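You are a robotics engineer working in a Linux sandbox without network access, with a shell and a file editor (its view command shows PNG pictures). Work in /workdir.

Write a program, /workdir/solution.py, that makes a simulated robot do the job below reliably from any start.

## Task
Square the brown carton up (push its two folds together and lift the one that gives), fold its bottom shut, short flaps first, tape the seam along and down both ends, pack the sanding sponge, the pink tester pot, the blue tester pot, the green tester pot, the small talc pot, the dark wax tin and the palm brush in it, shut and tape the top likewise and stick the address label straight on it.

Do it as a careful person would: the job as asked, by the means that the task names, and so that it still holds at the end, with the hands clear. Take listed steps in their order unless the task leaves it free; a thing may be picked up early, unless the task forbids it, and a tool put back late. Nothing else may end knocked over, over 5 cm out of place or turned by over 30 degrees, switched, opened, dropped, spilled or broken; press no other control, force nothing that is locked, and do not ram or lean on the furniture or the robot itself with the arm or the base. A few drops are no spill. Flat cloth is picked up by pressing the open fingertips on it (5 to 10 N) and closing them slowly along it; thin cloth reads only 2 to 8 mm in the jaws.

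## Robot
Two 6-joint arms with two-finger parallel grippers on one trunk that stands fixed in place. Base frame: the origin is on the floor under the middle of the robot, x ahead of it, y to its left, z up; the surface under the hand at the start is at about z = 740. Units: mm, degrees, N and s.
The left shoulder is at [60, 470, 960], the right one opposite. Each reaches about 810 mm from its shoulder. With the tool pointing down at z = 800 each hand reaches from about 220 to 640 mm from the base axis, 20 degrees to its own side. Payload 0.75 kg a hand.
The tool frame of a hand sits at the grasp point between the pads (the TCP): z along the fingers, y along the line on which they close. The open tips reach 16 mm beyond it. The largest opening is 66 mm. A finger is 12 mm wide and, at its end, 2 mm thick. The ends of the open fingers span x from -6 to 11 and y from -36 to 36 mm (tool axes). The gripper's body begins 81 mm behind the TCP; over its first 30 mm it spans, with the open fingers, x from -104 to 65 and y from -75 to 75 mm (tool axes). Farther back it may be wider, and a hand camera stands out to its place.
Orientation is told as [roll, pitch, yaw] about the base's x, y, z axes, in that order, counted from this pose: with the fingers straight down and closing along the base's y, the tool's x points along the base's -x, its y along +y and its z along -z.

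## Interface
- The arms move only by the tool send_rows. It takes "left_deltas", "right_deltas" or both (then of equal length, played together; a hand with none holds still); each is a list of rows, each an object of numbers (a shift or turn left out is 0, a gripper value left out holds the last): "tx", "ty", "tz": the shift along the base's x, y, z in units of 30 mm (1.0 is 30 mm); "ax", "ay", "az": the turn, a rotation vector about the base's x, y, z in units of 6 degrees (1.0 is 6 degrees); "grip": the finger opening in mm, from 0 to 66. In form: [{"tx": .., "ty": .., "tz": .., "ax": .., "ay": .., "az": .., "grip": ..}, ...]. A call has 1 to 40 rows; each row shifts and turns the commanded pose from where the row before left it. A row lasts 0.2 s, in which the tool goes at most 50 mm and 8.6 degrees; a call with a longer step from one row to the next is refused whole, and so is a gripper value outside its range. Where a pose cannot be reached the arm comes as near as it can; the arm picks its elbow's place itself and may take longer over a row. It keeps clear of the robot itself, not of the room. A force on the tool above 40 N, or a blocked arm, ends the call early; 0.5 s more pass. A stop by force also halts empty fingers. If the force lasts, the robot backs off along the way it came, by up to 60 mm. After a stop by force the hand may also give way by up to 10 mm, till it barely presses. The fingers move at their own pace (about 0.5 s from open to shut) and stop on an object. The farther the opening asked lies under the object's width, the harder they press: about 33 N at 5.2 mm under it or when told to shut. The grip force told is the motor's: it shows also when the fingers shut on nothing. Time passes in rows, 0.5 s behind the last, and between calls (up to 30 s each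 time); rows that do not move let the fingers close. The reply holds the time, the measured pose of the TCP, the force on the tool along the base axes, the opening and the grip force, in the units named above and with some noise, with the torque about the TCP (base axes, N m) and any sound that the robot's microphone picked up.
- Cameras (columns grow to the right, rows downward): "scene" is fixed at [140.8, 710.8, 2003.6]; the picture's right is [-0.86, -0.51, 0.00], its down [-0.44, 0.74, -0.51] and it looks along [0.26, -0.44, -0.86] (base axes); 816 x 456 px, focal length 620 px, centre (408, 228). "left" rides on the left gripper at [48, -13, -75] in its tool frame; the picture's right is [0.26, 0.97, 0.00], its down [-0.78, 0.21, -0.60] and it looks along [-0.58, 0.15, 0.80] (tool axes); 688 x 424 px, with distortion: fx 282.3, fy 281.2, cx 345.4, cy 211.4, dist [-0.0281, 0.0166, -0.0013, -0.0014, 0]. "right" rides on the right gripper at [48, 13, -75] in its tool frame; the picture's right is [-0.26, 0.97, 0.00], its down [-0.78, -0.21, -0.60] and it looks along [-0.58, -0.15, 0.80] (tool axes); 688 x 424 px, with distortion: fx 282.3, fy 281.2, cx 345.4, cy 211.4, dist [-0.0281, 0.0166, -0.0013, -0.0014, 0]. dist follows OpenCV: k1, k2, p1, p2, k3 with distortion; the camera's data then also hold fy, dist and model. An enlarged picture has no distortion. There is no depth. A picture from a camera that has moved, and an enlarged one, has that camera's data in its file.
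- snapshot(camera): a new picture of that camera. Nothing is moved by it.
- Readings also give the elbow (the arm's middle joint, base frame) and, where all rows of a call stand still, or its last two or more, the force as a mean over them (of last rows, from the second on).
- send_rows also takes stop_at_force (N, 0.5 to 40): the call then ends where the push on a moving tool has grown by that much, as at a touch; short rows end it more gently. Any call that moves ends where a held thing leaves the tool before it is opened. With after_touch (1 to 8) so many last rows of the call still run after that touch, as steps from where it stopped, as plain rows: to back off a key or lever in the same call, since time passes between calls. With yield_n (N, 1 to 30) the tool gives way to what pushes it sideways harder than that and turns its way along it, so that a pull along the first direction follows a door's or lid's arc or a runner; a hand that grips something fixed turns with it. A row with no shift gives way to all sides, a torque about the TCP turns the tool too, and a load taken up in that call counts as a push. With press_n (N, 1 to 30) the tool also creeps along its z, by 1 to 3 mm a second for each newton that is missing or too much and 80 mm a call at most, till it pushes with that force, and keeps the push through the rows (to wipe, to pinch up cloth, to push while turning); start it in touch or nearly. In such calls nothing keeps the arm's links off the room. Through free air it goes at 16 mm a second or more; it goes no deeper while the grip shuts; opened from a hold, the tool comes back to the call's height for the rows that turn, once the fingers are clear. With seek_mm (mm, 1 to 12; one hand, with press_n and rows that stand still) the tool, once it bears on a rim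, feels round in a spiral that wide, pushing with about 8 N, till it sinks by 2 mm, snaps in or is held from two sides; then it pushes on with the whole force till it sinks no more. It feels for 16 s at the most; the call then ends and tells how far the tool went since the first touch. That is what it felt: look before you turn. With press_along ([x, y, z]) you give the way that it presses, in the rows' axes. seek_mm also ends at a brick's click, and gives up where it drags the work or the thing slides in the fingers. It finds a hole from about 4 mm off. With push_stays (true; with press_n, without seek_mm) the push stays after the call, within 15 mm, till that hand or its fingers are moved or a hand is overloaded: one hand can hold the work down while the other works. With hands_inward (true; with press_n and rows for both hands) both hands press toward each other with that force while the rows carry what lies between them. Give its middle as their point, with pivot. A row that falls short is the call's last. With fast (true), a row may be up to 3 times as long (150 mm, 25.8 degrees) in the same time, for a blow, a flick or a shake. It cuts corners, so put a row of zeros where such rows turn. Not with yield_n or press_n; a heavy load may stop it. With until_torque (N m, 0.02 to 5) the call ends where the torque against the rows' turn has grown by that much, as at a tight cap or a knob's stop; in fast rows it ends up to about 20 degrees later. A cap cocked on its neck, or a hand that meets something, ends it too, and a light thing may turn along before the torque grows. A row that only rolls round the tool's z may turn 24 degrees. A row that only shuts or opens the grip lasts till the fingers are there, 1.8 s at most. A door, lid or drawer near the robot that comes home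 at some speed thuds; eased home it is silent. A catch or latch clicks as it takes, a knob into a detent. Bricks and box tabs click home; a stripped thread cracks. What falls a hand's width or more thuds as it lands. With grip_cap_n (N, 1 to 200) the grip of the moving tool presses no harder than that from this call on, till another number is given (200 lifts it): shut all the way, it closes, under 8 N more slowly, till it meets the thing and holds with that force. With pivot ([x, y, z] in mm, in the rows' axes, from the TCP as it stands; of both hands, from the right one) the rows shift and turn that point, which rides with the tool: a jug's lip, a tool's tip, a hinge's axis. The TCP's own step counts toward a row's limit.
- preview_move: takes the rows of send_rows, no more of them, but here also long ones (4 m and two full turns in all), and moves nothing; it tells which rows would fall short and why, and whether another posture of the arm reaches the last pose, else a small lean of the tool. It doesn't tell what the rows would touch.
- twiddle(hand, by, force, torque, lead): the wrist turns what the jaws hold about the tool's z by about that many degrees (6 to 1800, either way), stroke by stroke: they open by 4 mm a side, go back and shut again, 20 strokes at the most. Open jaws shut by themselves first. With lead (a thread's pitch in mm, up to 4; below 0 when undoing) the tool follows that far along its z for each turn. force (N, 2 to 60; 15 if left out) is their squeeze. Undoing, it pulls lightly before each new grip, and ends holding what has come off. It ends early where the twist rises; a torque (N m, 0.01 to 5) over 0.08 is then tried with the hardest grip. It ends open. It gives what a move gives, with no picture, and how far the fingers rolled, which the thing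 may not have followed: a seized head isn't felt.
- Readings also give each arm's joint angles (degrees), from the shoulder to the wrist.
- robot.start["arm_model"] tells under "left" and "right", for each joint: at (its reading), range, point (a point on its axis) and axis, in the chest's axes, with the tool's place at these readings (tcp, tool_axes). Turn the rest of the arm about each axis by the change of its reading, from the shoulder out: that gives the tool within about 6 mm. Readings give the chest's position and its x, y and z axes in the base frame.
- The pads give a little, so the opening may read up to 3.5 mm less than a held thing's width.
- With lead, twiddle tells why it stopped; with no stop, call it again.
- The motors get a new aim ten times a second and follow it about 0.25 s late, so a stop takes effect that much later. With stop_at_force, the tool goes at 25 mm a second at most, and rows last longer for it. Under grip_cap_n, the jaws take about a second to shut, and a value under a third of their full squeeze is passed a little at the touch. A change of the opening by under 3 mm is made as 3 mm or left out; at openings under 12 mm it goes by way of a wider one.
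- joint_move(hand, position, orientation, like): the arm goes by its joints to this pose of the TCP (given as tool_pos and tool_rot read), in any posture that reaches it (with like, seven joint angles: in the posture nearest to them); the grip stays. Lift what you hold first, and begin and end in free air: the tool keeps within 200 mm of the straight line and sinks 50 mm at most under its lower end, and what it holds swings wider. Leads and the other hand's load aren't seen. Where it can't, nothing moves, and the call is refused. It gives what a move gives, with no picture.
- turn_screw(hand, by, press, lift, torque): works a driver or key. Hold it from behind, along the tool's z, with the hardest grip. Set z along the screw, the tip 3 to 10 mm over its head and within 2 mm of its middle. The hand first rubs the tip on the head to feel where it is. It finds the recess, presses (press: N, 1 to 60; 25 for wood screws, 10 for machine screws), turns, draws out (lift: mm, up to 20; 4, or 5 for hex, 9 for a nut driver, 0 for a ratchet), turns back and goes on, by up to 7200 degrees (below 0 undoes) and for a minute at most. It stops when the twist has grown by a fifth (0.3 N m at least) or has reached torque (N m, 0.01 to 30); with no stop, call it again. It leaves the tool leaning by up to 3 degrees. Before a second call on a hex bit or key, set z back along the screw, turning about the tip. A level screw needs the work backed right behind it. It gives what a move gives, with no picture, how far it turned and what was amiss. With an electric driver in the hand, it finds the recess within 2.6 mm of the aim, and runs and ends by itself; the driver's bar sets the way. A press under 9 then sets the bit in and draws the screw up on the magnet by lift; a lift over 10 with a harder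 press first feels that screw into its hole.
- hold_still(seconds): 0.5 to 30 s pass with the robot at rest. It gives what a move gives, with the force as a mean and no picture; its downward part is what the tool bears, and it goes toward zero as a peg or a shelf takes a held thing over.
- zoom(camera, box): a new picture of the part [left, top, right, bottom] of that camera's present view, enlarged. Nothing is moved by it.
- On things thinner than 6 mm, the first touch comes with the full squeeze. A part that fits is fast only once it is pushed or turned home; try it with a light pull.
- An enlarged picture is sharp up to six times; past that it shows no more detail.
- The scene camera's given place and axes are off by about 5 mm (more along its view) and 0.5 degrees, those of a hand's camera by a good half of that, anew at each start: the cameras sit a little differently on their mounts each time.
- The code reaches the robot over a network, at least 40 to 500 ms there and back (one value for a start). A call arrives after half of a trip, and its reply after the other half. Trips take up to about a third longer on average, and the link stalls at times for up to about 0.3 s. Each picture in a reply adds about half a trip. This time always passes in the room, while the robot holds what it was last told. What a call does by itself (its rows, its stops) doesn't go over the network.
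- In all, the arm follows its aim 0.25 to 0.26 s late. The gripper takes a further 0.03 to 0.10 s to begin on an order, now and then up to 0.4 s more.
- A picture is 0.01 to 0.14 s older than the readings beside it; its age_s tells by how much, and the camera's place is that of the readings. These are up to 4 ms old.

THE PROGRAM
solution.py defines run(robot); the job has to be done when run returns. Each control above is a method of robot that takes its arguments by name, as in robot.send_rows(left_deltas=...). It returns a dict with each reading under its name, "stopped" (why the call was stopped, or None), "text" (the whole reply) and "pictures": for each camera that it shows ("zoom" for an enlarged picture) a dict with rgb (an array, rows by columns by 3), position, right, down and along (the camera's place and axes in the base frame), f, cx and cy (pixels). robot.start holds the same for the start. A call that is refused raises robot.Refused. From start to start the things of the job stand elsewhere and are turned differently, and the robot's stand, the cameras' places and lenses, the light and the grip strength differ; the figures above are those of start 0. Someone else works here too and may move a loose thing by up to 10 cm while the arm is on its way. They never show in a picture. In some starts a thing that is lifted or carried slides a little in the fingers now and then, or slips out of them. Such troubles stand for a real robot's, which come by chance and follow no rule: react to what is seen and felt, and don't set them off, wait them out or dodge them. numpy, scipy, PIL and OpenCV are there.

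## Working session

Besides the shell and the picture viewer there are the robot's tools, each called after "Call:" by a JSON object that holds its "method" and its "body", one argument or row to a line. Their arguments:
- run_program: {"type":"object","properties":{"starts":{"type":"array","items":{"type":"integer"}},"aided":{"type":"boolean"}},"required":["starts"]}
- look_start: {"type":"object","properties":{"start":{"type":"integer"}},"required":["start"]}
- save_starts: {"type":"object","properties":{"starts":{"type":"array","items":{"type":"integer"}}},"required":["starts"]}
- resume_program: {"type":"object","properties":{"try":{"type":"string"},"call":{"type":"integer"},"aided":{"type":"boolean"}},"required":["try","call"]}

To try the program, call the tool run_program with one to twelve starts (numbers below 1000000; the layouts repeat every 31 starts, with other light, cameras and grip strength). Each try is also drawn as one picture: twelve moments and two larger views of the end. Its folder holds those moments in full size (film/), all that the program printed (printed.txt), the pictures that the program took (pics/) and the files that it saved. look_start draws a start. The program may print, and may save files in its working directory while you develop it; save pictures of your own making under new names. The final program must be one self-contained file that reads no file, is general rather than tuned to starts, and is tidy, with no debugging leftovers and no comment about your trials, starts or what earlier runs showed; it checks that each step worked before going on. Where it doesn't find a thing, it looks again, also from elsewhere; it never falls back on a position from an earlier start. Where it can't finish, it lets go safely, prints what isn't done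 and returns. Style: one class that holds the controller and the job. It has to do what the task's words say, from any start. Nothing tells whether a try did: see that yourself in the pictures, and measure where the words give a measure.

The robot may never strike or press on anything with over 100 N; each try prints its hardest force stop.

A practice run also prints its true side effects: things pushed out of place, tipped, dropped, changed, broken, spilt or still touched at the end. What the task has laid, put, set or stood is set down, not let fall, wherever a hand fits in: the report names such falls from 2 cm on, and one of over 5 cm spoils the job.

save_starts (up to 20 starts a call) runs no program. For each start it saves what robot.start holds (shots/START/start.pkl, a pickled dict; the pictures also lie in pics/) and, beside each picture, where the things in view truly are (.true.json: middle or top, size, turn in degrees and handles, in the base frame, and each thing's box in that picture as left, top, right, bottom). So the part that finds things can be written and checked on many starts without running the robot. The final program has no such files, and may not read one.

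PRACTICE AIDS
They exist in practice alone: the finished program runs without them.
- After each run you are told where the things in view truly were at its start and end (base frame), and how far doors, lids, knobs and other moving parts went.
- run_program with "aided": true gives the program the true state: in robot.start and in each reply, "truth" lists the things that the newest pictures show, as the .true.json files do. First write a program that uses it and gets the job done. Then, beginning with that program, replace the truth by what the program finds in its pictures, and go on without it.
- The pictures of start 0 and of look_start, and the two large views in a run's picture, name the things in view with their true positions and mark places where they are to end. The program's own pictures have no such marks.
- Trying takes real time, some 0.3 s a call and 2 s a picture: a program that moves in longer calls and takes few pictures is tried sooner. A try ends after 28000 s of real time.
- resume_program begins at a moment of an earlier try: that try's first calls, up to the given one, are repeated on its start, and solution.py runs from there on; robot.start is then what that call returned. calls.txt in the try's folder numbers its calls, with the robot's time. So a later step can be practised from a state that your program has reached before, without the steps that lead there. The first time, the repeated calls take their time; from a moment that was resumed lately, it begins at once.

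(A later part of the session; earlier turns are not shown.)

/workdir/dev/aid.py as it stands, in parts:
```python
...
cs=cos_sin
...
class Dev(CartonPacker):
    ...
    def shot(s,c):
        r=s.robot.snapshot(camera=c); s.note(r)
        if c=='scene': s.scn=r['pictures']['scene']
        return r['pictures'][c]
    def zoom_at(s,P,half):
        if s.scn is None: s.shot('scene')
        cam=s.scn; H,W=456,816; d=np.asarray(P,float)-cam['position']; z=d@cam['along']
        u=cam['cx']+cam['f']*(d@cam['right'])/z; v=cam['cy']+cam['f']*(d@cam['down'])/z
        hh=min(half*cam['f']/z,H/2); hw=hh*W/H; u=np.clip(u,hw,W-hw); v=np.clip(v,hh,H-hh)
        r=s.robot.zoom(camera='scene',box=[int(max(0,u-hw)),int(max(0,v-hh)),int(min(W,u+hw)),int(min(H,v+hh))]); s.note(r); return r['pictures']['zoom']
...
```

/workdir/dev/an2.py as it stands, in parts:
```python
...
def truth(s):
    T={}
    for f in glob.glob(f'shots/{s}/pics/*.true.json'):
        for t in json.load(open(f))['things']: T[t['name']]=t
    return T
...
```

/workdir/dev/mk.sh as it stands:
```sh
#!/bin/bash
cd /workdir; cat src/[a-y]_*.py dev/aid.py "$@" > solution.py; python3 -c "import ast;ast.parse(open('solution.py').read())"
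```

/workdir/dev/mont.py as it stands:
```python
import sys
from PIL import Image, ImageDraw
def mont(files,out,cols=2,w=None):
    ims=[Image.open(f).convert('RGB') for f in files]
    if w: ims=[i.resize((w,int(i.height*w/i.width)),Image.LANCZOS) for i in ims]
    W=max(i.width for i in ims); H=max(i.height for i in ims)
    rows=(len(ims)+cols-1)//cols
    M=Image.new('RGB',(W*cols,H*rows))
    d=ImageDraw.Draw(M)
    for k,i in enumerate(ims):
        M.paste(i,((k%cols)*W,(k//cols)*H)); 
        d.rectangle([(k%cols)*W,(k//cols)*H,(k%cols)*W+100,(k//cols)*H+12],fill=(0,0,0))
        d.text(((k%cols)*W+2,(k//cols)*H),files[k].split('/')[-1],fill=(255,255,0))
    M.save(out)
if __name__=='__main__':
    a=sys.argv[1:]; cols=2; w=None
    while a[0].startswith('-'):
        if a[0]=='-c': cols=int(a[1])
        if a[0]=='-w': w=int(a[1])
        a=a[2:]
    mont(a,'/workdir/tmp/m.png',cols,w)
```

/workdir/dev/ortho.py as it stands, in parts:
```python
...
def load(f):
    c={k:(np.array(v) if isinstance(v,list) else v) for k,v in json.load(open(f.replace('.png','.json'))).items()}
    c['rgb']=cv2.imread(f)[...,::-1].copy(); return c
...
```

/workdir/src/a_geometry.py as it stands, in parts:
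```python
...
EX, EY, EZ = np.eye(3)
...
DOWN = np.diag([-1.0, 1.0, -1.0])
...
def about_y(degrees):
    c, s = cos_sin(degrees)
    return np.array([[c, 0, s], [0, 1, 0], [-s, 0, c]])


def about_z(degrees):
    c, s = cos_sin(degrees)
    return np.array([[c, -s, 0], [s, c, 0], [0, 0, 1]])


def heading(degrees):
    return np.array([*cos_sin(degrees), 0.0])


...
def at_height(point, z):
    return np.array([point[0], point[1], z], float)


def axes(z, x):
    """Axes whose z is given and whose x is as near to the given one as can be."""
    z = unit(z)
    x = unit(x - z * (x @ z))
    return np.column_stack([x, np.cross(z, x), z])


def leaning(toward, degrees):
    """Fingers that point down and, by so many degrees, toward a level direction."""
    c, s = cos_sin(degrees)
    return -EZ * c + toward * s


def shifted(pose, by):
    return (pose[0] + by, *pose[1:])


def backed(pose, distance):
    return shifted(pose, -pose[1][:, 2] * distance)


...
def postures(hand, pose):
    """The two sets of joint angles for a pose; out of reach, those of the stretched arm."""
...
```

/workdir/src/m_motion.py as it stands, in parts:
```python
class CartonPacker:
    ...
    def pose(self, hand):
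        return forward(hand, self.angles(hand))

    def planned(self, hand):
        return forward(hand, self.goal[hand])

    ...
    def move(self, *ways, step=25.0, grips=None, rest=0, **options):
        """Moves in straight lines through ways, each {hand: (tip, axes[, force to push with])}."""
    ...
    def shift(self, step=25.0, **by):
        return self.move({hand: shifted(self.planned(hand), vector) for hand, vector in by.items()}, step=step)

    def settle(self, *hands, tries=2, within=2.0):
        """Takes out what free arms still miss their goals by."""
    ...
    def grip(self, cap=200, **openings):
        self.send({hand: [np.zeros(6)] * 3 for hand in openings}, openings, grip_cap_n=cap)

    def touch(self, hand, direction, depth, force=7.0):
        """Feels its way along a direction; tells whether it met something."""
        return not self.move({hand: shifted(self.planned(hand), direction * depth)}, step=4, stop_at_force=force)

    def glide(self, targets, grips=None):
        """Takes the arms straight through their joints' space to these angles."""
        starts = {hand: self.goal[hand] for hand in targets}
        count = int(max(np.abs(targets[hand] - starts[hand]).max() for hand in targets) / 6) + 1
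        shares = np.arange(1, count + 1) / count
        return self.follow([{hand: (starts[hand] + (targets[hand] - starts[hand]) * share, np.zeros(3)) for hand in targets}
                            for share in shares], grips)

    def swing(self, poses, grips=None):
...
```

```bash
cd /workdir; head -12 runs/037_start9/printed.txt | cut -c1-330; head -12 runs/037_start5/printed.txt | cut -c1-330; ls runs/037_start9/pics/*.png | tr '\n' ' '; f=($(ls runs/037_start9/pics/*_zoom.png)); l=($(ls runs/037_start9/pics/*_left.png)); python3 dev/mont.py -c 3 -w 620 ${f[1]} ${f[2]} ${f[4]} ${f[5]} ${f[9]} ${f[16]} ${l[2]} ${l[3]} ${l[6]}
```

```text
  !! limit right [  31.6   16.8   89.5    0.    73.7 -178.4]
{'name': 'red tape gun', 'centre': [460.0, -226.0, 769.0], 'size': [307.0, 125.0, 58.0], 'yaw': 2.0, 'tilt': 0, 'foot_top_z': [740.0, 798.0], 'handles': [[368.0, -247.0, 769.0]]}
[array([  47. ,    3.3,  128.4,  -40.6,   32.9, -103.3]), array([ 47. ,   3.3, 128.4, 139.4, -32.9,  76.7])]
gripped t 25.9 roller [ 602.  -265.9  769.4] err [2.  0.9 3. ] F [3.3, 5.1, 0.1] T [-0.23, -0.09, -0.16] gap 21.8 c [-139.1   43.7    0.5] h [-232.    27.1    1.5] 2.0 0 []
lifted t 31.3 roller [ 599.6 -270.3  806.7] err [-0.2 -1.1  1. ] F [5.6, 4.0, -9.6] T [0.1, 0.35, 0.09] gap 21.7 c [-138.2   42.2   -9.2] h [-230.7   28.7    9.3] 0.0 11 []
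high t 37.5 roller [ 601.4 -268.5  911.7] err [1.8 1.  4.5] F [2.1, 2.0, -3.5] T [-0.25, 0.41, -0.14] gap 21.7 c [-141.3   42.2  -19.2] h [-229.3   28.7   14.2] 0.0 20 []
[array([ 34.1,  20.9,  80.9,  49.1,  29.3, -69.7]), array([  34.1,   20.9,   80.9, -130.9,  -29.3,  110.3])] [  43.2    5.1  122.3  -35.9   34.  -111.8]
upright t 45.5 roller [526.4 -70.4 853.3] err [ 0.8 -0.5 -1.6] F [-9.3, -4.6, -5.3] T [0.1, 0.05, -0.13] gap 21.7 c [-143.1   50.5  -17.5] h [-232.    35.9   13.7] 44.0 109 []
False
touch t 61.6 roller [534.3 -64.5 753.9] err [ 3.4  2.6 14.4] F [0.7, -0.1, 2.8] T [0.08, 0.2, 0.31] gap 21.7 c [-146.9   49.9  -20.5] h [-234.9   36.    12.2] 44.0 112 []
press t 63.7 roller [530.9 -69.  755.4] err [2.5 1.6 1.2] F [0.7, 0.9, -3.8] T [0.26, -0.01, -0.18] gap 21.7 c [-145.9   49.4  -20.1] h [-234.1   35.6   13.1] 44.0 110 []
-70 t 65.3 roller [504.  -57.6 755. ] err [1.9 0.2 0.7] F [9.4, 5.9, -1.2] T [0.26, -0.02, 0.23] gap 21.7 c [-147.2   49.9  -20.7] h [-234.6   35.4   13.3] 44.0 111 []
  !! limit right [  33.4   13.9   93.8    0.    72.3 -176.6]
{'name': 'red tape gun', 'centre': [461.0, -226.0, 769.0], 'size': [307.0, 125.0, 58.0], 'yaw': 2.0, 'tilt': 0, 'foot_top_z': [740.0, 798.0], 'handles': [[368.0, -247.0, 769.0]]}
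[array([  33.3,   16.5,  100.4,    0. ,   63.1, -148.7]), array([  33.3,   16.5,  100.4, -180. ,  -63.1,   31.3])]
gripped t 23.1 roller [ 604.2 -271.6  767.9] err [ 0.5 -0.7  3.1] F [5.8, 2.7, -1.1] T [-0.14, 0.34, -0.07] gap 21.8 c [-141.5   54.3    1.4] h [-235.    40.4    1.3] 0.0 0 []
lifted t 28.8 roller [ 606.7 -269.5  809.5] err [3.3 1.6 2.9] F [8.0, 5.0, -6.6] T [-0.21, 0.36, 0.0] gap 21.8 c [-139.1   54.1  -10.2] h [-231.4   40.2    8.8] 0.0 11 []
high t 34.5 roller [ 604.8 -270.   909.9] err [1.2 1.1 3.9] F [0.1, -0.1, -5.1] T [-0.25, 0.43, -0.02] gap 21.8 c [-147.3   53.9  -42.9] h [-213.4   38.1   24.6] 1.0 46 []
[array([  31.6,   22.7,   98.6,  128.3,   44.5, -147.9]), array([ 31.6,  22.7,  98.6, -51.7, -44.5,  32.1])] [  33.4   16.1   99.8   -0.2   64.2 -148.3]
upright t 42.1 roller [508.5 -67.2 854.5] err [-0.2  0.7 -0.4] F [-5.0, -2.9, -1.2] T [-0.42, 0.22, -0.06] gap 21.8 c [-154.3   31.1  -38.2] h [-225.7   19.    24.1] 60.0 132 []
False
touch t 59.4 roller [508.1 -69.2 740.4] err [-1.2  0.6  0.4] F [-3.5, -2.2, 0.8] T [-0.42, 0.27, -0.03] gap 21.8 c [-155.4   32.2  -38.2] h [-227.5   20.3   23.8] 58.0 130 []
press t 61.2 roller [503.8 -72.5 729.7] err [ -2.8  -0.5 -11. ] F [0.4, 0.9, 0.6] T [0.14, 0.1, -0.03] gap 21.8 c [-155.7   32.7  -37.8] h [-227.9   19.4   23.3] 59.0 129 []
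-70 t 62.8 roller [476.1 -60.2 727.9] err [ -3.1   0.4 -13. ] F [8.6, 5.9, -8.6] T [-0.07, 0.1, -0.05] gap 21.8 c [-156.7   33.2  -38.7] h [-227.4   21.1   24.2] 60.0 130 []
runs/037_start9/pics/000_left.png runs/037_start9/pics/000_right.png runs/037_start9/pics/000_scene.png runs/037_start9/pics/004_scene.png runs/037_start9/pics/009_right.png runs/037_start9/pics/010_zoom.png runs/037_start9/pics/015_right.png runs/037_start9/pics/021_zoom.png runs/037_start9/pics/026_zoom.png runs/037_start9/pics/032_zoom.png runs/037_start9/pics/036_zoom.png runs/037_start9/pics/037_right.png runs/037_start9/pics/044_left.png runs/037_start9/pics/050_zoom.png runs/037_start9/pics/052_zoom.png runs/037_start9/pics/054_zoom.png runs/037_start9/pics/057_zoom.png runs/037_start9/pics/059_zoom.png runs/037_start9/pics/060_left.png runs/037_start9/pics/062_zoom.png runs/037_start9/pics/065_zoom.png runs/037_start9/pics/066_left.png runs/037_start9/pics/068_zoom.png runs/037_start9/pics/069_left.png runs/037_start9/pics/072_zoom.png runs/037_start9/pics/073_left.png runs/037_start9/pics/075_zoom.png runs/037_start9/pics/077_zoom.png runs/037_start9/pics/080_zoom.png runs/037_start9/pics/081_left.png runs/037_start9/pics/082_scene.png 
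```

View /workdir/tmp/m.png

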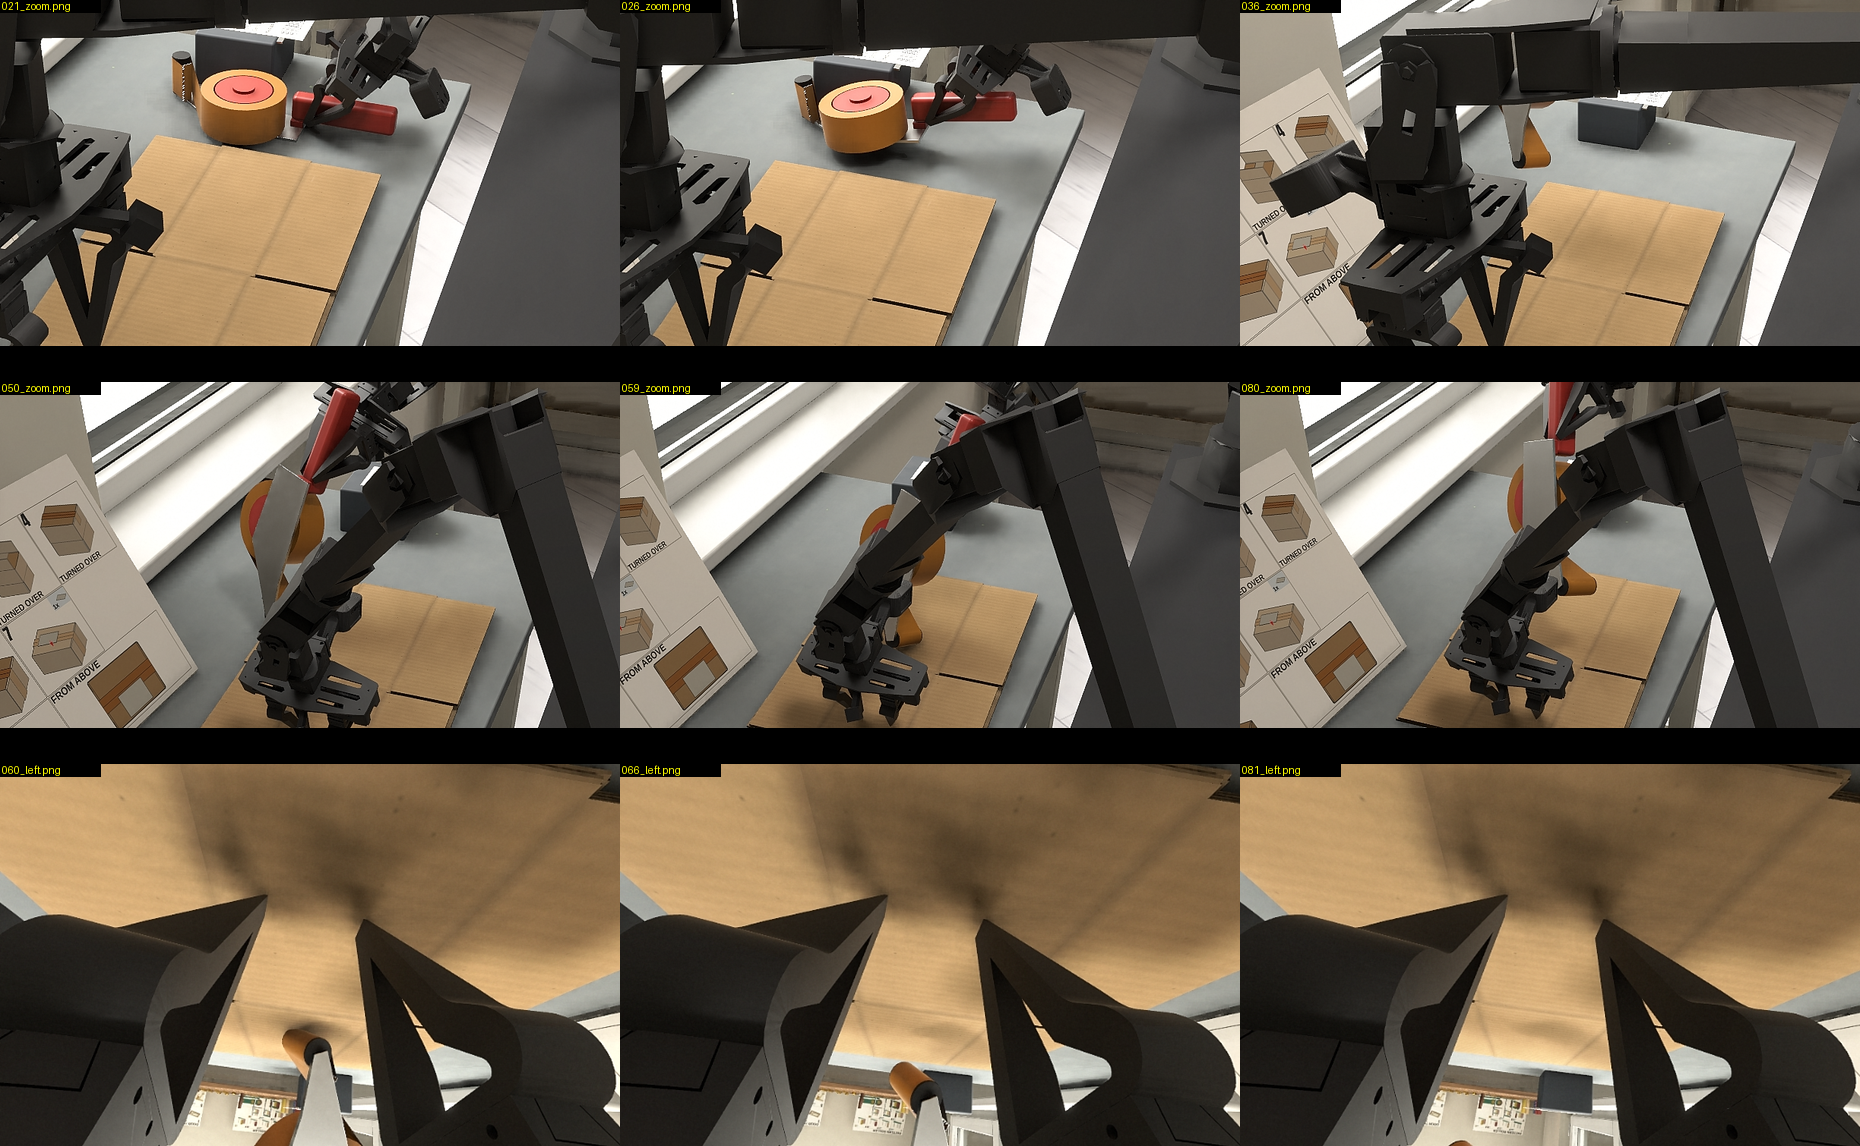

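```bash
cd /workdir; cat > dev/e.py <<'E'
def gun_axes(s,lam):
    c,sn=cs(lam); X=-EZ*c-s*sn; Y=-s*c+EZ*sn; return np.column_stack([X,Y,np.cross(X,Y)])
def run(robot):
    x=Dev(robot,1200); Lb=np.array(x.truth['address label']['centre']); A=Lb[0]>505
    x.swing({'left':(np.array([250,700,1030.]),DOWN),'right':(at_height(Lb+(-90,125,0),930),DOWN@about_z(-150))}); x.shot('right')
    g=x.truth['red tape gun']; beta=40
    G0=about_z(g['yaw']); P0=np.array(g['centre'])-G0@[-141,50,0]
    cb,sb=cs(beta); x.Rt=axes(np.array([sb,0,-cb]),np.array([cb,0,sb])); x.tg=np.array([-172,33,-21.])
    def hp(P,G): return (P+G@x.tg,G@x.Rt)
    def look(tag,P=None,half=200,cam=None,fit=False):
        x.shot(cam) if cam else x.zoom_at(x.pose('right')[0]-EZ*110 if P is None else P,half); t=x.fresh.get('red tape gun',{})
        tip,R=x.pose('right'); G=R@x.Rt.T; P=tip-G@x.tg
        loc=lambda p:G.T@(np.array(p)-P)
        print(tag,'t',x.reading['time_s'],'roller',P,'err',tip-x.planned('right')[0],'F',x.reading['right_contact_force'],'T',x.reading['right_wrist_torque'],x.reading['right_gripper_force'],
              *(['c',loc(t['centre']),'h',loc(t['handles'][0]),t['yaw'],t['tilt']] if t else []),[(k,v) for k,v in x.fresh.items() if 'tape' in k and 'gun' not in k])
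        if fit and t:
            G2=G@about_y(t['tilt']-np.degrees(np.arccos(G[2,2]))); P2=np.array(t['centre'])-G2@[-141,50,0]
            x.Rt=G2.T@R; x.tg=G2.T@(tip-P2); print('  fit',x.tg,x.Rt[:,2])
    grasp=hp(P0,G0)
    top=shifted(backed(grasp,70),EZ*60)
    x.swing({'right':top},{'right':45}); x.move({'right':backed(grasp,60)}); x.settle('right'); x.shot('right')
    x.move({'right':shifted(backed(grasp,0),EZ*8-G0[:,0]*8)},step=10); x.settle('right'); x.touch('right',-EZ,25); x.shift(right=EZ*3); x.touch('right',G0[:,0],14); x.shift(right=-G0[:,0]*3); x.grip(right=0); look('gripped',cam='right')
    x.load['right']=(4.0,x.Rt.T@(np.array([-120,50,0])-x.tg))
    x.shift(right=EZ*140); x.settle('right'); look('high',cam='right'); x.reading=robot.hold_still(seconds=5);look('high',cam='right')
    s=heading(155); c=np.array(x.truth['brown carton']['centre']); yaw=x.truth['brown carton']['yaw']; u=heading(yaw)
    S=at_height(c+u*170,765)
    for k in range(2):
        a=hp(S-s*100+EZ*90,gun_axes(s,10)); qs=postures('right',a)
        x.move({'right':a}) if k else x.glide({'right':max(qs,key=margin)}); x.settle('right'); look('upright',fit=True)
    x.shot('right')
    L=(at_height(c-u*20-EX*60,790),axes(leaning(u,30),-u))
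    x.swing({'left':shifted(L,EZ*60)},{'left':66}); x.move({'left':L}); x.touch('left',-EZ,60); x.move({'left':(*x.planned('left'),-EZ*15)})
    G=gun_axes(s,10); x.move({'right':hp(S-s*100+EZ*15,G)}); x.settle('right'); look('before',cam='left'); z=765; F=8 if A else 16
    def at(a,dz=0,lam=10,F=0): return {'right':(*hp(at_height(S+s*a,z+dz),gun_axes(s,lam)),-EZ*F)}
    x.move(at(-100,-4,F=F),rest=3,step=5); look('press',cam='left')
    for a in (-70,-30,30):
        x.move(at(a,-4,F=F),step=8); look(a,cam='left')
    look('')
    for dz,a,lam in ((15,30,10),(30,35,10),(30,35,-15),(30,35,-35),(30,45,-45),(50,60,-45),(90,80,-20)):
        x.move(at(a,dz,lam),step=6); look((dz,a,lam),cam='left')
    look(''); print(x.fresh.keys())
E
dev/mk.sh dev/e.py
```

```text
(no output)
```

Call:
{"method": "run_program", "body": {
  "starts": [9,5],
  "aided": true
}}

```text
start 9: the program ran to its end; ended at 86 s after 65 calls; force stops 0; side effects: kit carton left is still touched; kit gun is still touched; picture: runs/038_start9/film.png
truly, at the start (base frame, mm): brown carton middle [427.0, 141.0, 742.0], turned -87.0 degrees; sanding sponge middle [427.0, 377.0, 752.0], turned 69.0 degrees; brown carton inside top [377.0, 139.0, 828.0], turned -87.0 degrees; pink tester pot middle [332.0, 340.0, 762.0], turned -96.0 degrees; blue tester pot middle [435.0, 478.0, 762.0], turned 137.0 degrees; green tester pot middle [331.0, 558.0, 762.0], turned 155.0 degrees; small talc pot middle [517.0, 519.0, 762.0], turned -69.0 degrees; dark wax tin middle [302.0, 414.0, 753.0], turned -56.0 degrees; palm brush middle [270.0, 278.0, 761.0], turned 70.0 degrees; address label middle [518.0, -369.0, 815.0], turned -87.0 degrees; brown carton back bottom flap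 middle [337.0, -34.0, 752.0], turned to 0.0 degrees (shut 90.0, open 0.0); brown carton front bottom flap middle [328.0, 136.0, 742.0], turned to 0.0 degrees (shut 90.0, open 0.0); brown carton left bottom flap middle [330.0, 171.0, 749.0], turned to 0.0 degrees (shut 90.0, open 0.0); brown carton back wall middle [436.0, -28.0, 752.0], turned to 178.0 degrees (shut 90.0, open 0.0); brown carton left wall middle [425.0, 176.0, 749.0], turned to 2.0 degrees (shut 90.0, open 0.0); brown carton back top flap middle [534.0, -23.0, 752.0], turned to 0.0 degrees (shut 90.0, open 0.0)
truly, at the end (base frame, mm): brown carton middle [427.0, 141.0, 742.0], turned -87.0 degrees; sanding sponge middle [427.0, 377.0, 752.0], turned 69.0 degrees; brown carton inside top [377.0, 139.0, 828.0], turned -87.0 degrees; pink tester pot middle [332.0, 340.0, 762.0], turned -96.0 degrees; blue tester pot middle [435.0, 478.0, 762.0], turned 137.0 degrees; green tester pot middle [331.0, 558.0, 762.0], turned 155.0 degrees; small talc pot middle [517.0, 519.0, 762.0], turned -69.0 degrees; dark wax tin middle [302.0, 414.0, 753.0], turned -56.0 degrees; palm brush middle [270.0, 278.0, 761.0], turned 70.0 degrees; address label middle [518.0, -369.0, 815.0], turned -87.0 degrees; brown carton left bottom flap middle [330.0, 171.0, 748.0], turned to 0.0 degrees (shut 90.0, open 0.0); brown carton front bottom flap middle [328.0, 136.0, 742.0], turned to 0.1 degrees (shut 90.0, open 0.0); red tape gun middle [452.0, -34.0, 970.0], turned 158.0 degrees; brown carton left wall middle [425.0, 176.0, 748.0], turned to 2.0 degrees (shut 90.0, open 0.0); brown carton left top flap middle [520.0, 181.0, 749.0], turned to 0.0 degrees (shut 90.0, open 0.0); brown carton front top flap middle [525.0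, 146.0, 742.0], turned to 0.0 degrees (shut 90.0, open 0.0)
truly, parts that move: brown carton back bottom flap turns from 90 (shut) to 0 (open) degrees: 0 at the start, 0 to 0 on the way, 0 at the end; brown carton front bottom flap turns from 90 (shut) to 0 (open) degrees: 0 at the start, 0 to 0.1 on the way, 0.1 at the end; brown carton left bottom flap turns from 90 (shut) to 0 (open) degrees: 0 at the start, 0 to 0 on the way, 0 at the end; brown carton back wall turns from 90 (shut) to 0 (open) degrees: 178 at the start, 178 to 178 on the way, 178 at the end; brown carton left wall turns from 90 (shut) to 0 (open) degrees: 2 at the start, 2 to 2 on the way, 2 at the end; brown carton back top flap turns from 90 (shut) to 0 (open) degrees: 0 at the start, 0 to 0.4 on the way, 0.4 at the end; brown carton right wall turns from 90 (shut) to 0 (open) degrees: 2 at the start, 2 to 2 on the way, 2 at the end; brown carton right bottom flap turns from 90 (shut) to 0 (open) degrees: -0 at the start, -0 to -0 on the way, -0 at the end
 0.06] 32.0 c [-141.8   48.4   -0. ] h [-235.6   34.7   -1. ] -28.0 90 []
-70 t 62.3 roller [507.1 -60.2 764.9] err [ 5.2 -1.   3.9] F [9.7, 4.3, 4.0] T [-0.07, 0.23, 0.08] 32.0 c [-141.5   48.9    0.5] h [-234.8   34.5   -1.3] -29.0 89 []
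-30 t 64.1 roller [469.4 -41.8 765. ] err [3.6 0.2 4.1] F [7.7, 5.2, 3.8] T [-0.11, 0.29, 0.08] 32.2 c [-141.1   49.6    0.4] h [-234.4   35.6   -0.7] -30.0 89 []
30 t 66.6 roller [415.2 -15.9 765.4] err [4.4 0.2 4.5] F [7.5, 6.8, 3.8] T [-0.04, 0.15, -0.02] 32.1 c [-140.6   50.8    1.4] h [-234.9   36.3   -0.7] -32.0 89 []
 t 66.6 roller [415.2 -15.9 765.4] err [4.4 0.2 4.5] F [7.5, 6.8, 3.8] T [-0.04, 0.15, -0.02] 32.1 c [-140.6   50.8    1.4] h [-234.9   36.3   -0.7] -32.0 89 []
(15, 30, 10) t 68.5 roller [408.  -14.7 776.7] err [ 0.4  2.5 -3.5] F [1.9, 1.8, -11.2] T [0.24, -0.11, 0.02] 32.0 c [-140.6   51.3    1.2] h [-234.5   36.4   -0.1] -37.0 88 []
(30, 35, 10) t 69.9 roller [404.8 -13.3 791.6] err [ 1.5  1.9 -3.6] F [3.0, 2.3, -11.3] T [0.38, -0.01, -0.06] 31.8 c [-140.5   51.9    1.5] h [-234.6   36.6   -0.8] -37.0 88 []
(30, 35, -15) t 73.4 roller [408.1 -12.5 798.4] err [1.  1.1 4.8] F [-10.5, -5.5, -3.9] T [0.0, -0.25, -0.19] 32.0 c [-144.7   48.1   -0.2] h [-238.3   34.7   -1.5] 156.0 90 []
(30, 35, -35) t 76.6 roller [407.8 -12.9 796.9] err [1.6 1.2 3.9] F [-13.6, -7.1, -2.8] T [-0.08, -0.34, -0.15] 31.7 c [-147.1   47.6    0. ] h [-240.1   33.2   -1.4] 156.0 90 []
(30, 45, -45) t 78.6 roller [398.   -7.3 797.1] err [0.8 2.2 4.8] F [-13.0, -6.8, -1.8] T [-0.14, -0.35, -0.2] 32.3 c [-147.5   46.4   -0.6] h [-241.1   32.5   -1.5] 155.0 90 []
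(50, 60, -45) t 80.4 roller [380.9  -2.  808.6] err [-0.4  2.3 -6.3] F [19.2, 9.2, -8.8] T [-0.11, -0.09, 0.31] 31.8 c [-146.5   47.3    0.8] h [-240.9   32.9   -0.7] 156.0 89 []
(90, 80, -20) t 85.5 roller [365.7   6.1 850.4] err [ 1.5  2.5 -4. ] F [14.0, 10.5, -3.8] T [0.04, 0.15, 0.17] 32.2 c [-144.5   49.7    0.6] h [-238.1   35.1   -1.5] 158.0 89 []
 t 85.5 roller [365.7   6.1 850.4] err [ 1.5  2.5 -4. ] F [14.0, 10.5, -3.8] T [0.04, 0.15, 0.17] 32.2 c [-144.5   49.7    0.6] h [-238.1   35.1   -1.5] 158.0 89 []
dict_keys(['brown carton', 'sanding sponge', 'brown carton inside', 'pink tester pot', 'blue tester pot', 'green tester pot', 'small talc pot', 'dark wax tin', 'palm brush', 'address label', 'brown carton left bottom flap', 'brown carton front bottom flap', 'red tape gun', 'brown carton left wall', 'brown carton left top flap', 'brown carton front top flap'])

start 5: the program ran to its end; ended at 81 s after 66 calls; force stops 0; side effects: kit carton left is still touched; kit carton left bottom is still touched; kit gun is still touched; picture: runs/038_start5/film.png
truly, at the start (base frame, mm): brown carton middle [424.0, 143.0, 742.0], turned -92.0 degrees; sanding sponge middle [595.0, 347.0, 752.0], turned -90.0 degrees; brown carton inside top [374.0, 145.0, 828.0], turned -92.0 degrees; pink tester pot middle [493.0, 406.0, 762.0], turned -105.0 degrees; blue tester pot middle [562.0, 497.0, 762.0], turned -78.0 degrees; green tester pot middle [485.0, 318.0, 762.0], turned -160.0 degrees; small talc pot middle [320.0, 479.0, 762.0], turned 58.0 degrees; dark wax tin middle [414.0, 490.0, 753.0], turned -8.0 degrees; palm brush middle [312.0, 332.0, 761.0], turned -15.0 degrees; address label middle [497.0, -366.0, 815.0], turned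 -90.0 degrees; brown carton back bottom flap middle [320.0, -24.0, 752.0], turned to 0.0 degrees (shut 90.0, open 0.0); brown carton front bottom flap middle [325.0, 146.0, 742.0], turned to 0.0 degrees (shut 90.0, open 0.0); brown carton back wall middle [419.0, -26.0, 752.0], turned to 178.0 degrees (shut 90.0, open 0.0); brown carton left bottom flap middle [330.0, 181.0, 749.0], turned to 0.0 degrees (shut 90.0, open 0.0); brown carton left wall middle [425.0, 179.0, 749.0], turned to 2.0 degrees (shut 90.0, open 0.0); cross rail middle [462.0, 624.0, 746.0], turned 0.0 degrees
truly, at the end (base frame, mm): brown carton middle [424.0, 143.0, 742.0], turned -92.0 degrees; sanding sponge middle [595.0, 347.0, 752.0], turned -90.0 degrees; brown carton inside top [375.0, 144.0, 828.0], turned -92.0 degrees; pink tester pot middle [493.0, 406.0, 762.0], turned -105.0 degrees; blue tester pot middle [562.0, 497.0, 762.0], turned -78.0 degrees; green tester pot middle [485.0, 318.0, 762.0], turned -160.0 degrees; small talc pot middle [320.0, 479.0, 762.0], turned 58.0 degrees; dark wax tin middle [414.0, 490.0, 753.0], turned -8.0 degrees; palm brush middle [312.0, 332.0, 761.0], turned -15.0 degrees; address label middle [497.0, -366.0, 815.0], turned -90.0 degrees; brown carton left bottom flap middle [331.0, 181.0, 748.0], turned to 0.3 degrees (shut 90.0, open 0.0); brown carton left wall middle [425.0, 178.0, 749.0], turned to 2.0 degrees (shut 90.0, open 0.0); red tape gun middle [433.0, -33.0, 963.0], turned 158.0 degrees; brown carton left top flap middle [520.0, 175.0, 749.0], turned to 0.0 degrees (shut 90.0, open 0.0); brown carton front top flap middle [523.0, 140.0, 742.0], turned to 0.1 degrees (shut 90.0, open 0.0); brown carton back bottom flap middle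 [321.0, -24.0, 752.0], turned to 0.0 degrees (shut 90.0, open 0.0)
truly, parts that move: brown carton back bottom flap turns from 90 (shut) to 0 (open) degrees: 0 at the start, 0 to 0 on the way, 0 at the end; brown carton front bottom flap turns from 90 (shut) to 0 (open) degrees: 0 at the start, 0 to 0 on the way, 0 at the end; brown carton back wall turns from 90 (shut) to 0 (open) degrees: 178 at the start, 178 to 178 on the way, 178 at the end; brown carton left bottom flap turns from 90 (shut) to 0 (open) degrees: 0 at the start, 0 to 0.3 on the way, 0.3 at the end; brown carton left wall turns from 90 (shut) to 0 (open) degrees: 2 at the start, 2 to 2 on the way, 2 at the end; brown carton back top flap turns from 90 (shut) to 0 (open) degrees: 0 at the start, 0 to 0 on the way, 0 at the end; brown carton right wall turns from 90 (shut) to 0 (open) degrees: 2 at the start, 2 to 2 on the way, 2 at the end; brown carton right bottom flap turns from 90 (shut) to 0 (open) degrees: -0 at the start, -0 to -0 on the way, -0 at the end
7   47.7    2.4] h [-236.    33.2   -2.5] -39.0 88 []
-70 t 59.5 roller [497.3 -67.3 763.9] err [ 9.3 -6.5  2.7] F [8.0, 4.7, 12.9] T [-0.21, -0.16, 0.08] 22.8 c [-142.9   49.3    0.2] h [-236.7   32.2   -2.4] -30.0 89 []
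-30 t 61.1 roller [459.6 -49.2 763.8] err [ 8.6 -5.8  2.6] F [7.5, 5.6, 12.4] T [-0.24, -0.11, 0.0] 23.0 c [-143.4   48.1   -0.7] h [-237.    30.9   -2.4] -30.0 89 []
30 t 63.4 roller [404.8 -22.6 763.3] err [ 9.  -4.8  2.2] F [6.6, 6.3, 12.1] T [-0.3, -0.05, -0.02] 22.4 c [-144.4   45.9   -1.3] h [-237.7   29.3   -3.5] -29.0 90 []
 t 63.4 roller [404.8 -22.6 763.3] err [ 9.  -4.8  2.2] F [6.6, 6.3, 12.1] T [-0.3, -0.05, -0.02] 22.4 c [-144.4   45.9   -1.3] h [-237.7   29.3   -3.5] -29.0 90 []
(15, 30, 10) t 65.1 roller [393.7 -18.8 777.2] err [ 3.3 -2.3 -3.1] F [2.9, 4.4, -9.7] T [0.06, 0.1, -0.02] 23.3 c [-144.    45.9   -1.9] h [-237.2   30.5   -2.2] -30.0 90 []
(30, 35, 10) t 66.4 roller [388.4 -15.  791.2] err [ 2.5 -1.3 -4. ] F [0.7, 1.5, -10.1] T [0.33, 0.08, -0.01] 23.1 c [-143.9   46.3   -1.7] h [-237.1   30.8   -2.4] -29.0 90 []
(30, 35, -15) t 69.9 roller [392.5 -14.5 796. ] err [ 3.  -0.9  2.6] F [-12.5, -8.4, -5.3] T [0.05, -0.21, -0.1] 22.5 c [-138.1   49.9    1.3] h [-231.7   32.8   -0.6] 158.0 89 []
(30, 35, -35) t 72.9 roller [392.2 -14.1 794.9] err [ 3.3 -0.6  2.8] F [-15.2, -7.0, -3.7] T [-0.12, -0.32, -0.09] 22.8 c [-133.9   50.6    2. ] h [-227.6   34.3   -0.5] 157.0 87 []
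(30, 45, -45) t 74.6 roller [383.4 -10.9 792.8] err [ 3.4 -1.3  2.5] F [-17.0, -7.6, -3.5] T [-0.17, -0.39, -0.09] 23.0 c [-131.7   51.7    1.7] h [-225.5   34.6   -0.7] 157.0 87 []
(50, 60, -45) t 76.4 roller [367.9  -2.7 805.2] err [ 3.3 -0.2 -8. ] F [22.8, 10.4, -7.4] T [-0.18, -0.19, 0.25] 22.9 c [-131.5   51.9    2.2] h [-225.6   35.2   -0.5] 157.0 87 []
(90, 80, -20) t 81.2 roller [349.8   5.4 849.8] err [ 3.1  0.5 -4.2] F [12.5, 9.6, -4.5] T [0.18, -0.06, 0.0] 23.0 c [-137.1   48.9    0.6] h [-230.9   32.1   -1.5] 158.0 88 []
 t 81.2 roller [349.8   5.4 849.8] err [ 3.1  0.5 -4.2] F [12.5, 9.6, -4.5] T [0.18, -0.06, 0.0] 23.0 c [-137.1   48.9    0.6] h [-230.9   32.1   -1.5] 158.0 88 []
dict_keys(['brown carton', 'sanding sponge', 'brown carton inside', 'pink tester pot', 'blue tester pot', 'green tester pot', 'small talc pot', 'dark wax tin', 'palm brush', 'address label', 'brown carton left bottom flap', 'brown carton front bottom flap', 'brown carton left wall', 'red tape gun', 'brown carton left top flap', 'brown carton front top flap'])
```

```bash
cd /workdir; for s in 9 5; do head -10 runs/038_start$s/printed.txt | cut -c1-230; done; r=($(ls runs/038_start9/pics/*_right.png)); l=($(ls runs/038_start9/pics/*_left.png)); m=($(ls runs/038_start5/pics/*_left.png)); z=($(ls runs/038_start5/pics/*_zoom.png)); python3 dev/mont.py -c 3 -w 620 ${r[3]} ${r[5]} ${r[6]} ${l[2]} ${l[5]} ${l[7]} ${m[5]} ${m[7]} ${z[3]}
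```

```text
gripped t 24.3 roller [ 594.2 -269.2  762.9] err [-5.7 -2.  -2.6] F [4.2, 3.4, -0.1] T [0.05, 0.21, 0.12] 32.1 c [-129.4   45.9    5.4] h [-223.2   29.1    4.5] 2.0 0 []
high t 28.0 roller [ 600.8 -269.3  911.5] err [1.5 0.9 4.6] F [-5.0, -3.3, -2.3] T [-0.33, 0.22, -0.15] 31.7 c [-131.5   42.3   -1.6] h [-226.    28.3    5.2] 0.0 4 []
high t 33.9 roller [ 601.2 -268.6  911.3] err [1.9 1.4 4.4] F [-3.3, -3.1, -1.5] T [-0.28, 0.27, -0.06] 31.6 c [-131.9   41.8   -1.4] h [-225.4   27.8    5.4] 0.0 4 []
upright t 42.2 roller [524.9 -69.9 854. ] err [-0.4  0.4 -1.1] F [-9.5, -7.2, -6.4] T [0.26, -0.08, -0.15] 32.7 c [-135.3   51.9   -0.3] h [-229.1   36.8    5.2] -2.0 93 []
  fit [-176.6   31.1  -22.6] [ 0.7  0.  -0.7]
upright t 44.2 roller [526.7 -72.2 854.5] err [-0.1  0.2 -0.6] F [-11.6, -7.7, -8.2] T [0.16, -0.17, -0.11] 32.1 c [-140.7   50.2    0.5] h [-234.8   35.9    1. ] -25.0 90 []
  fit [-176.7   30.8  -23.3] [ 0.7  0.  -0.7]
before t 58.4 roller [524.9 -71.  776.2] err [-0.9  0.3 -3.9] F [-0.9, -1.8, -3.9] T [0.02, 0.33, 0.11] 32.5 c [-141.6   48.7   -0.8] h [-235.4   34.5   -0.8] -25.0 90 []
press t 60.6 roller [528.  -67.2 763.9] err [0.6 2.6 3.1] F [-2.1, -2.4, 8.2] T [0.22, 0.25, 0.06] 32.0 c [-141.8   48.4   -0. ] h [-235.6   34.7   -1. ] -28.0 90 []
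-70 t 62.3 roller [507.1 -60.2 764.9] err [ 5.2 -1.   3.9] F [9.7, 4.3, 4.0] T [-0.07, 0.23, 0.08] 32.0 c [-141.5   48.9    0.5] h [-234.8   34.5   -1.3] -29.0 89 []
gripped t 24.6 roller [ 593.5 -275.3  770.7] err [-4.3 -3.9 -2.7] F [4.8, 4.5, -1.6] T [-0.05, -0.11, 0.07] 23.2 c [-130.7   56.7   -1. ] h [-224.2   42.8   -1.1] 0.0 0 []
high t 27.9 roller [ 598.6 -273.4  920.7] err [ 1.2 -1.2  5.4] F [-4.9, -5.1, -4.1] T [-0.31, 0.37, -0.12] 23.0 c [-123.8   62.1   -3.9] h [-215.2   42.9   10.3] 3.0 8 []
high t 33.6 roller [ 599.1 -271.7  921.7] err [1.7 0.3 6.2] F [-2.8, -2.4, -4.2] T [-0.26, 0.31, -0.1] 22.7 c [-123.2   61.6   -2.9] h [-215.7   42.6   10.6] 3.0 8 []
upright t 41.0 roller [507.8 -67.1 855.1] err [0.4 1.  0.1] F [-7.1, -5.9, -3.7] T [-0.1, 0.27, 0.11] 22.4 c [-121.6   48.3   -7.8] h [-213.8   30.6    9.5] 25.0 101 []
  fit [-188.    34.7  -22.5] [ 0.8 -0.  -0.6]
upright t 42.0 roller [509.6 -67.2 855.2] err [0.5 0.4 0.4] F [-11.4, -9.8, -8.5] T [0.18, 0.05, -0.01] 23.1 c [-140.6   48.    -0.1] h [-234.7   32.2   -0.3] -21.0 91 []
  fit [-188.2   36.7  -22.8] [ 0.8  0.  -0.6]
before t 55.8 roller [508.2 -72.2 776.6] err [ 0.3 -1.5 -3.6] F [-11.3, -9.1, -6.3] T [0.3, 0.01, -0.02] 23.5 c [-140.9   49.6   -0.3] h [-235.2   33.1   -0.8] -29.0 90 []
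press t 58.0 roller [516.2 -66.4 764. ] err [4.6 1.5 3.3] F [4.2, 3.6, 18.7] T [-0.08, 0.3, 0.02] 22.7 c [-141.7   47.7    2.4] h [-236.    33.2   -2.5] -39.0 88 []
-70 t 59.5 roller [497.3 -67.3 763.9] err [ 9.3 -6.5  2.7] F [8.0, 4.7, 12.9] T [-0.21, -0.16, 0.08] 22.8 c [-142.9   49.3    0.2] h [-236.7   32.2   -2.4] -30.0 89 []
```

View /workdir/tmp/m.png

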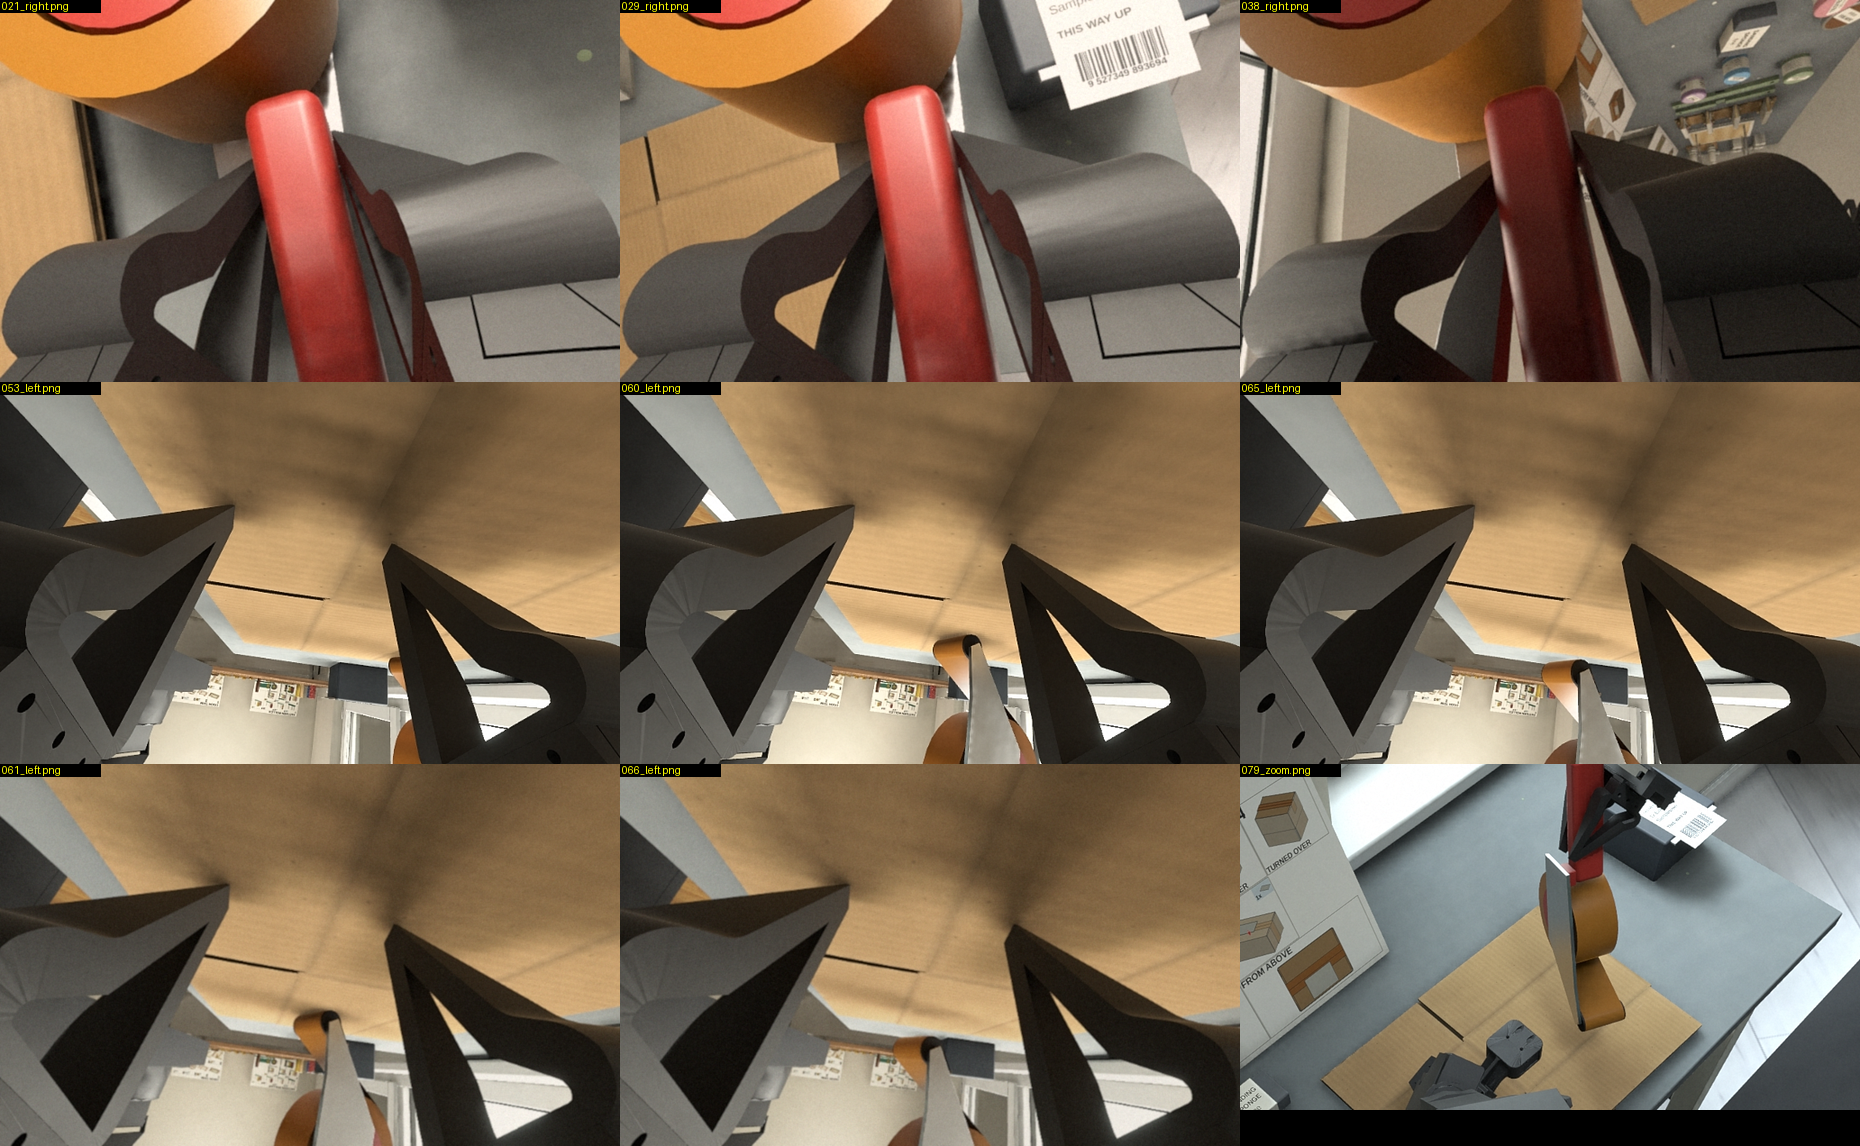

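```bash
cd /workdir; ls runs/020_start9 runs/026_start9; for r in 017_start17 018_start17 019_start9 020_start9 021_start9; do echo $r; ls runs/$r | tr '\n' ' '; done; grep -l "levell\|135" runs/0*/*.py 2>/dev/null | head -30; cat dev/e1.py | head -50
```

```text
runs/020_start9:
calls.txt
film
film.png
pics
printed.txt
solution.py

runs/026_start9:
calls.txt
film
film.png
pics
printed.txt
solution.py
017_start17
film film.png pics printed.txt solution.py 018_start17
calls.txt film film.png pics printed.txt solution.py 019_start9
calls.txt film film.png pics printed.txt solution.py 020_start9
calls.txt film film.png pics printed.txt solution.py 021_start9
calls.txt film film.png pics printed.txt solution.py runs/006_start18/solution.py
runs/009_start9/solution.py
runs/015_start9/solution.py
runs/016_start9/solution.py
runs/017_start17/solution.py
runs/018_start17/solution.py
runs/019_start9/solution.py
runs/020_start9/solution.py
runs/021_start9/solution.py
runs/022_start9/solution.py
runs/023_start9/solution.py
runs/024_start9/solution.py
runs/025_start9/solution.py
runs/026_start9/solution.py
runs/027_start9/solution.py
runs/028_start9/solution.py
runs/029_start9/solution.py
runs/030_start9/solution.py
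runs/031_start9/solution.py
runs/032_start9/solution.py
runs/033_start3/solution.py
runs/033_start9/solution.py
runs/034_start3/solution.py
runs/034_start9/solution.py
def run(robot):
    x=X(robot)
    cam=robot.start['pictures']['scene']
    P=np.array([330,150,1050.])
    x.go(left=([300,500,1100],rpy2R([0,0,0])),right=([330,-400,1100],rpy2R([0,0,0])))
    x.snap('scene')
    # right camera looks at left gripper
    x.go(left=([380,120,1000],rpy2R([0,0,0])),right=([330,-180,1050],rotv([0,0,0])@frame([0.1,0.8,-0.6],[0,-0.6,-0.8])))
    x.zoom_at('right',[380,120,1060],150)
    x.go(left=(None,rpy2R([0,0,-90])))
    x.zoom_at('right',[380,120,1060],150)
    x.go(left=(None,None,0),pad=4)
    x.zoom_at('right',[380,120,1060],150)
    x.zoom_at('scene',[380,120,1060],150)
    x.go(left=([380,300,1000],rpy2R([0,0,0]),66),right=([330,-400,1000],rpy2R([0,0,0])))
    log=[]
    rng=np.random.default_rng(0)
    for i in range(24):
        T={}
        for h,c in (('left',[350,250,950]),('right',[350,-250,950])):
            if i%4==0: p=c+rng.uniform(-70,70,3); R=rpy2R(rng.uniform(-25,25,3))
            else: p=x.cmd[h][0]+rng.uniform(-1,1,3)*(20,8,4)[i%4-1]; R=rotv(rng.uniform(-1,1,3)*(6,3,1)[i%4-1])@x.cmd[h][1]
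            T[h]=(p,R)
        r=x.go(**T,step=(15,30,45)[i%3],pad=3*(i%2))
        log.append((dict(x.cmd),{k:v for k,v in r.items() if k not in('pictures','truth')}))
    pickle.dump(log,open('log.pkl','wb'))
    r=robot.send_rows(left_deltas=[{'tz':-0.3}]*40,stop_at_force=8); print(r['text'])
    r=robot.preview_move(left_deltas=[{'tx':10}]); print(r['text'],list(r))
```

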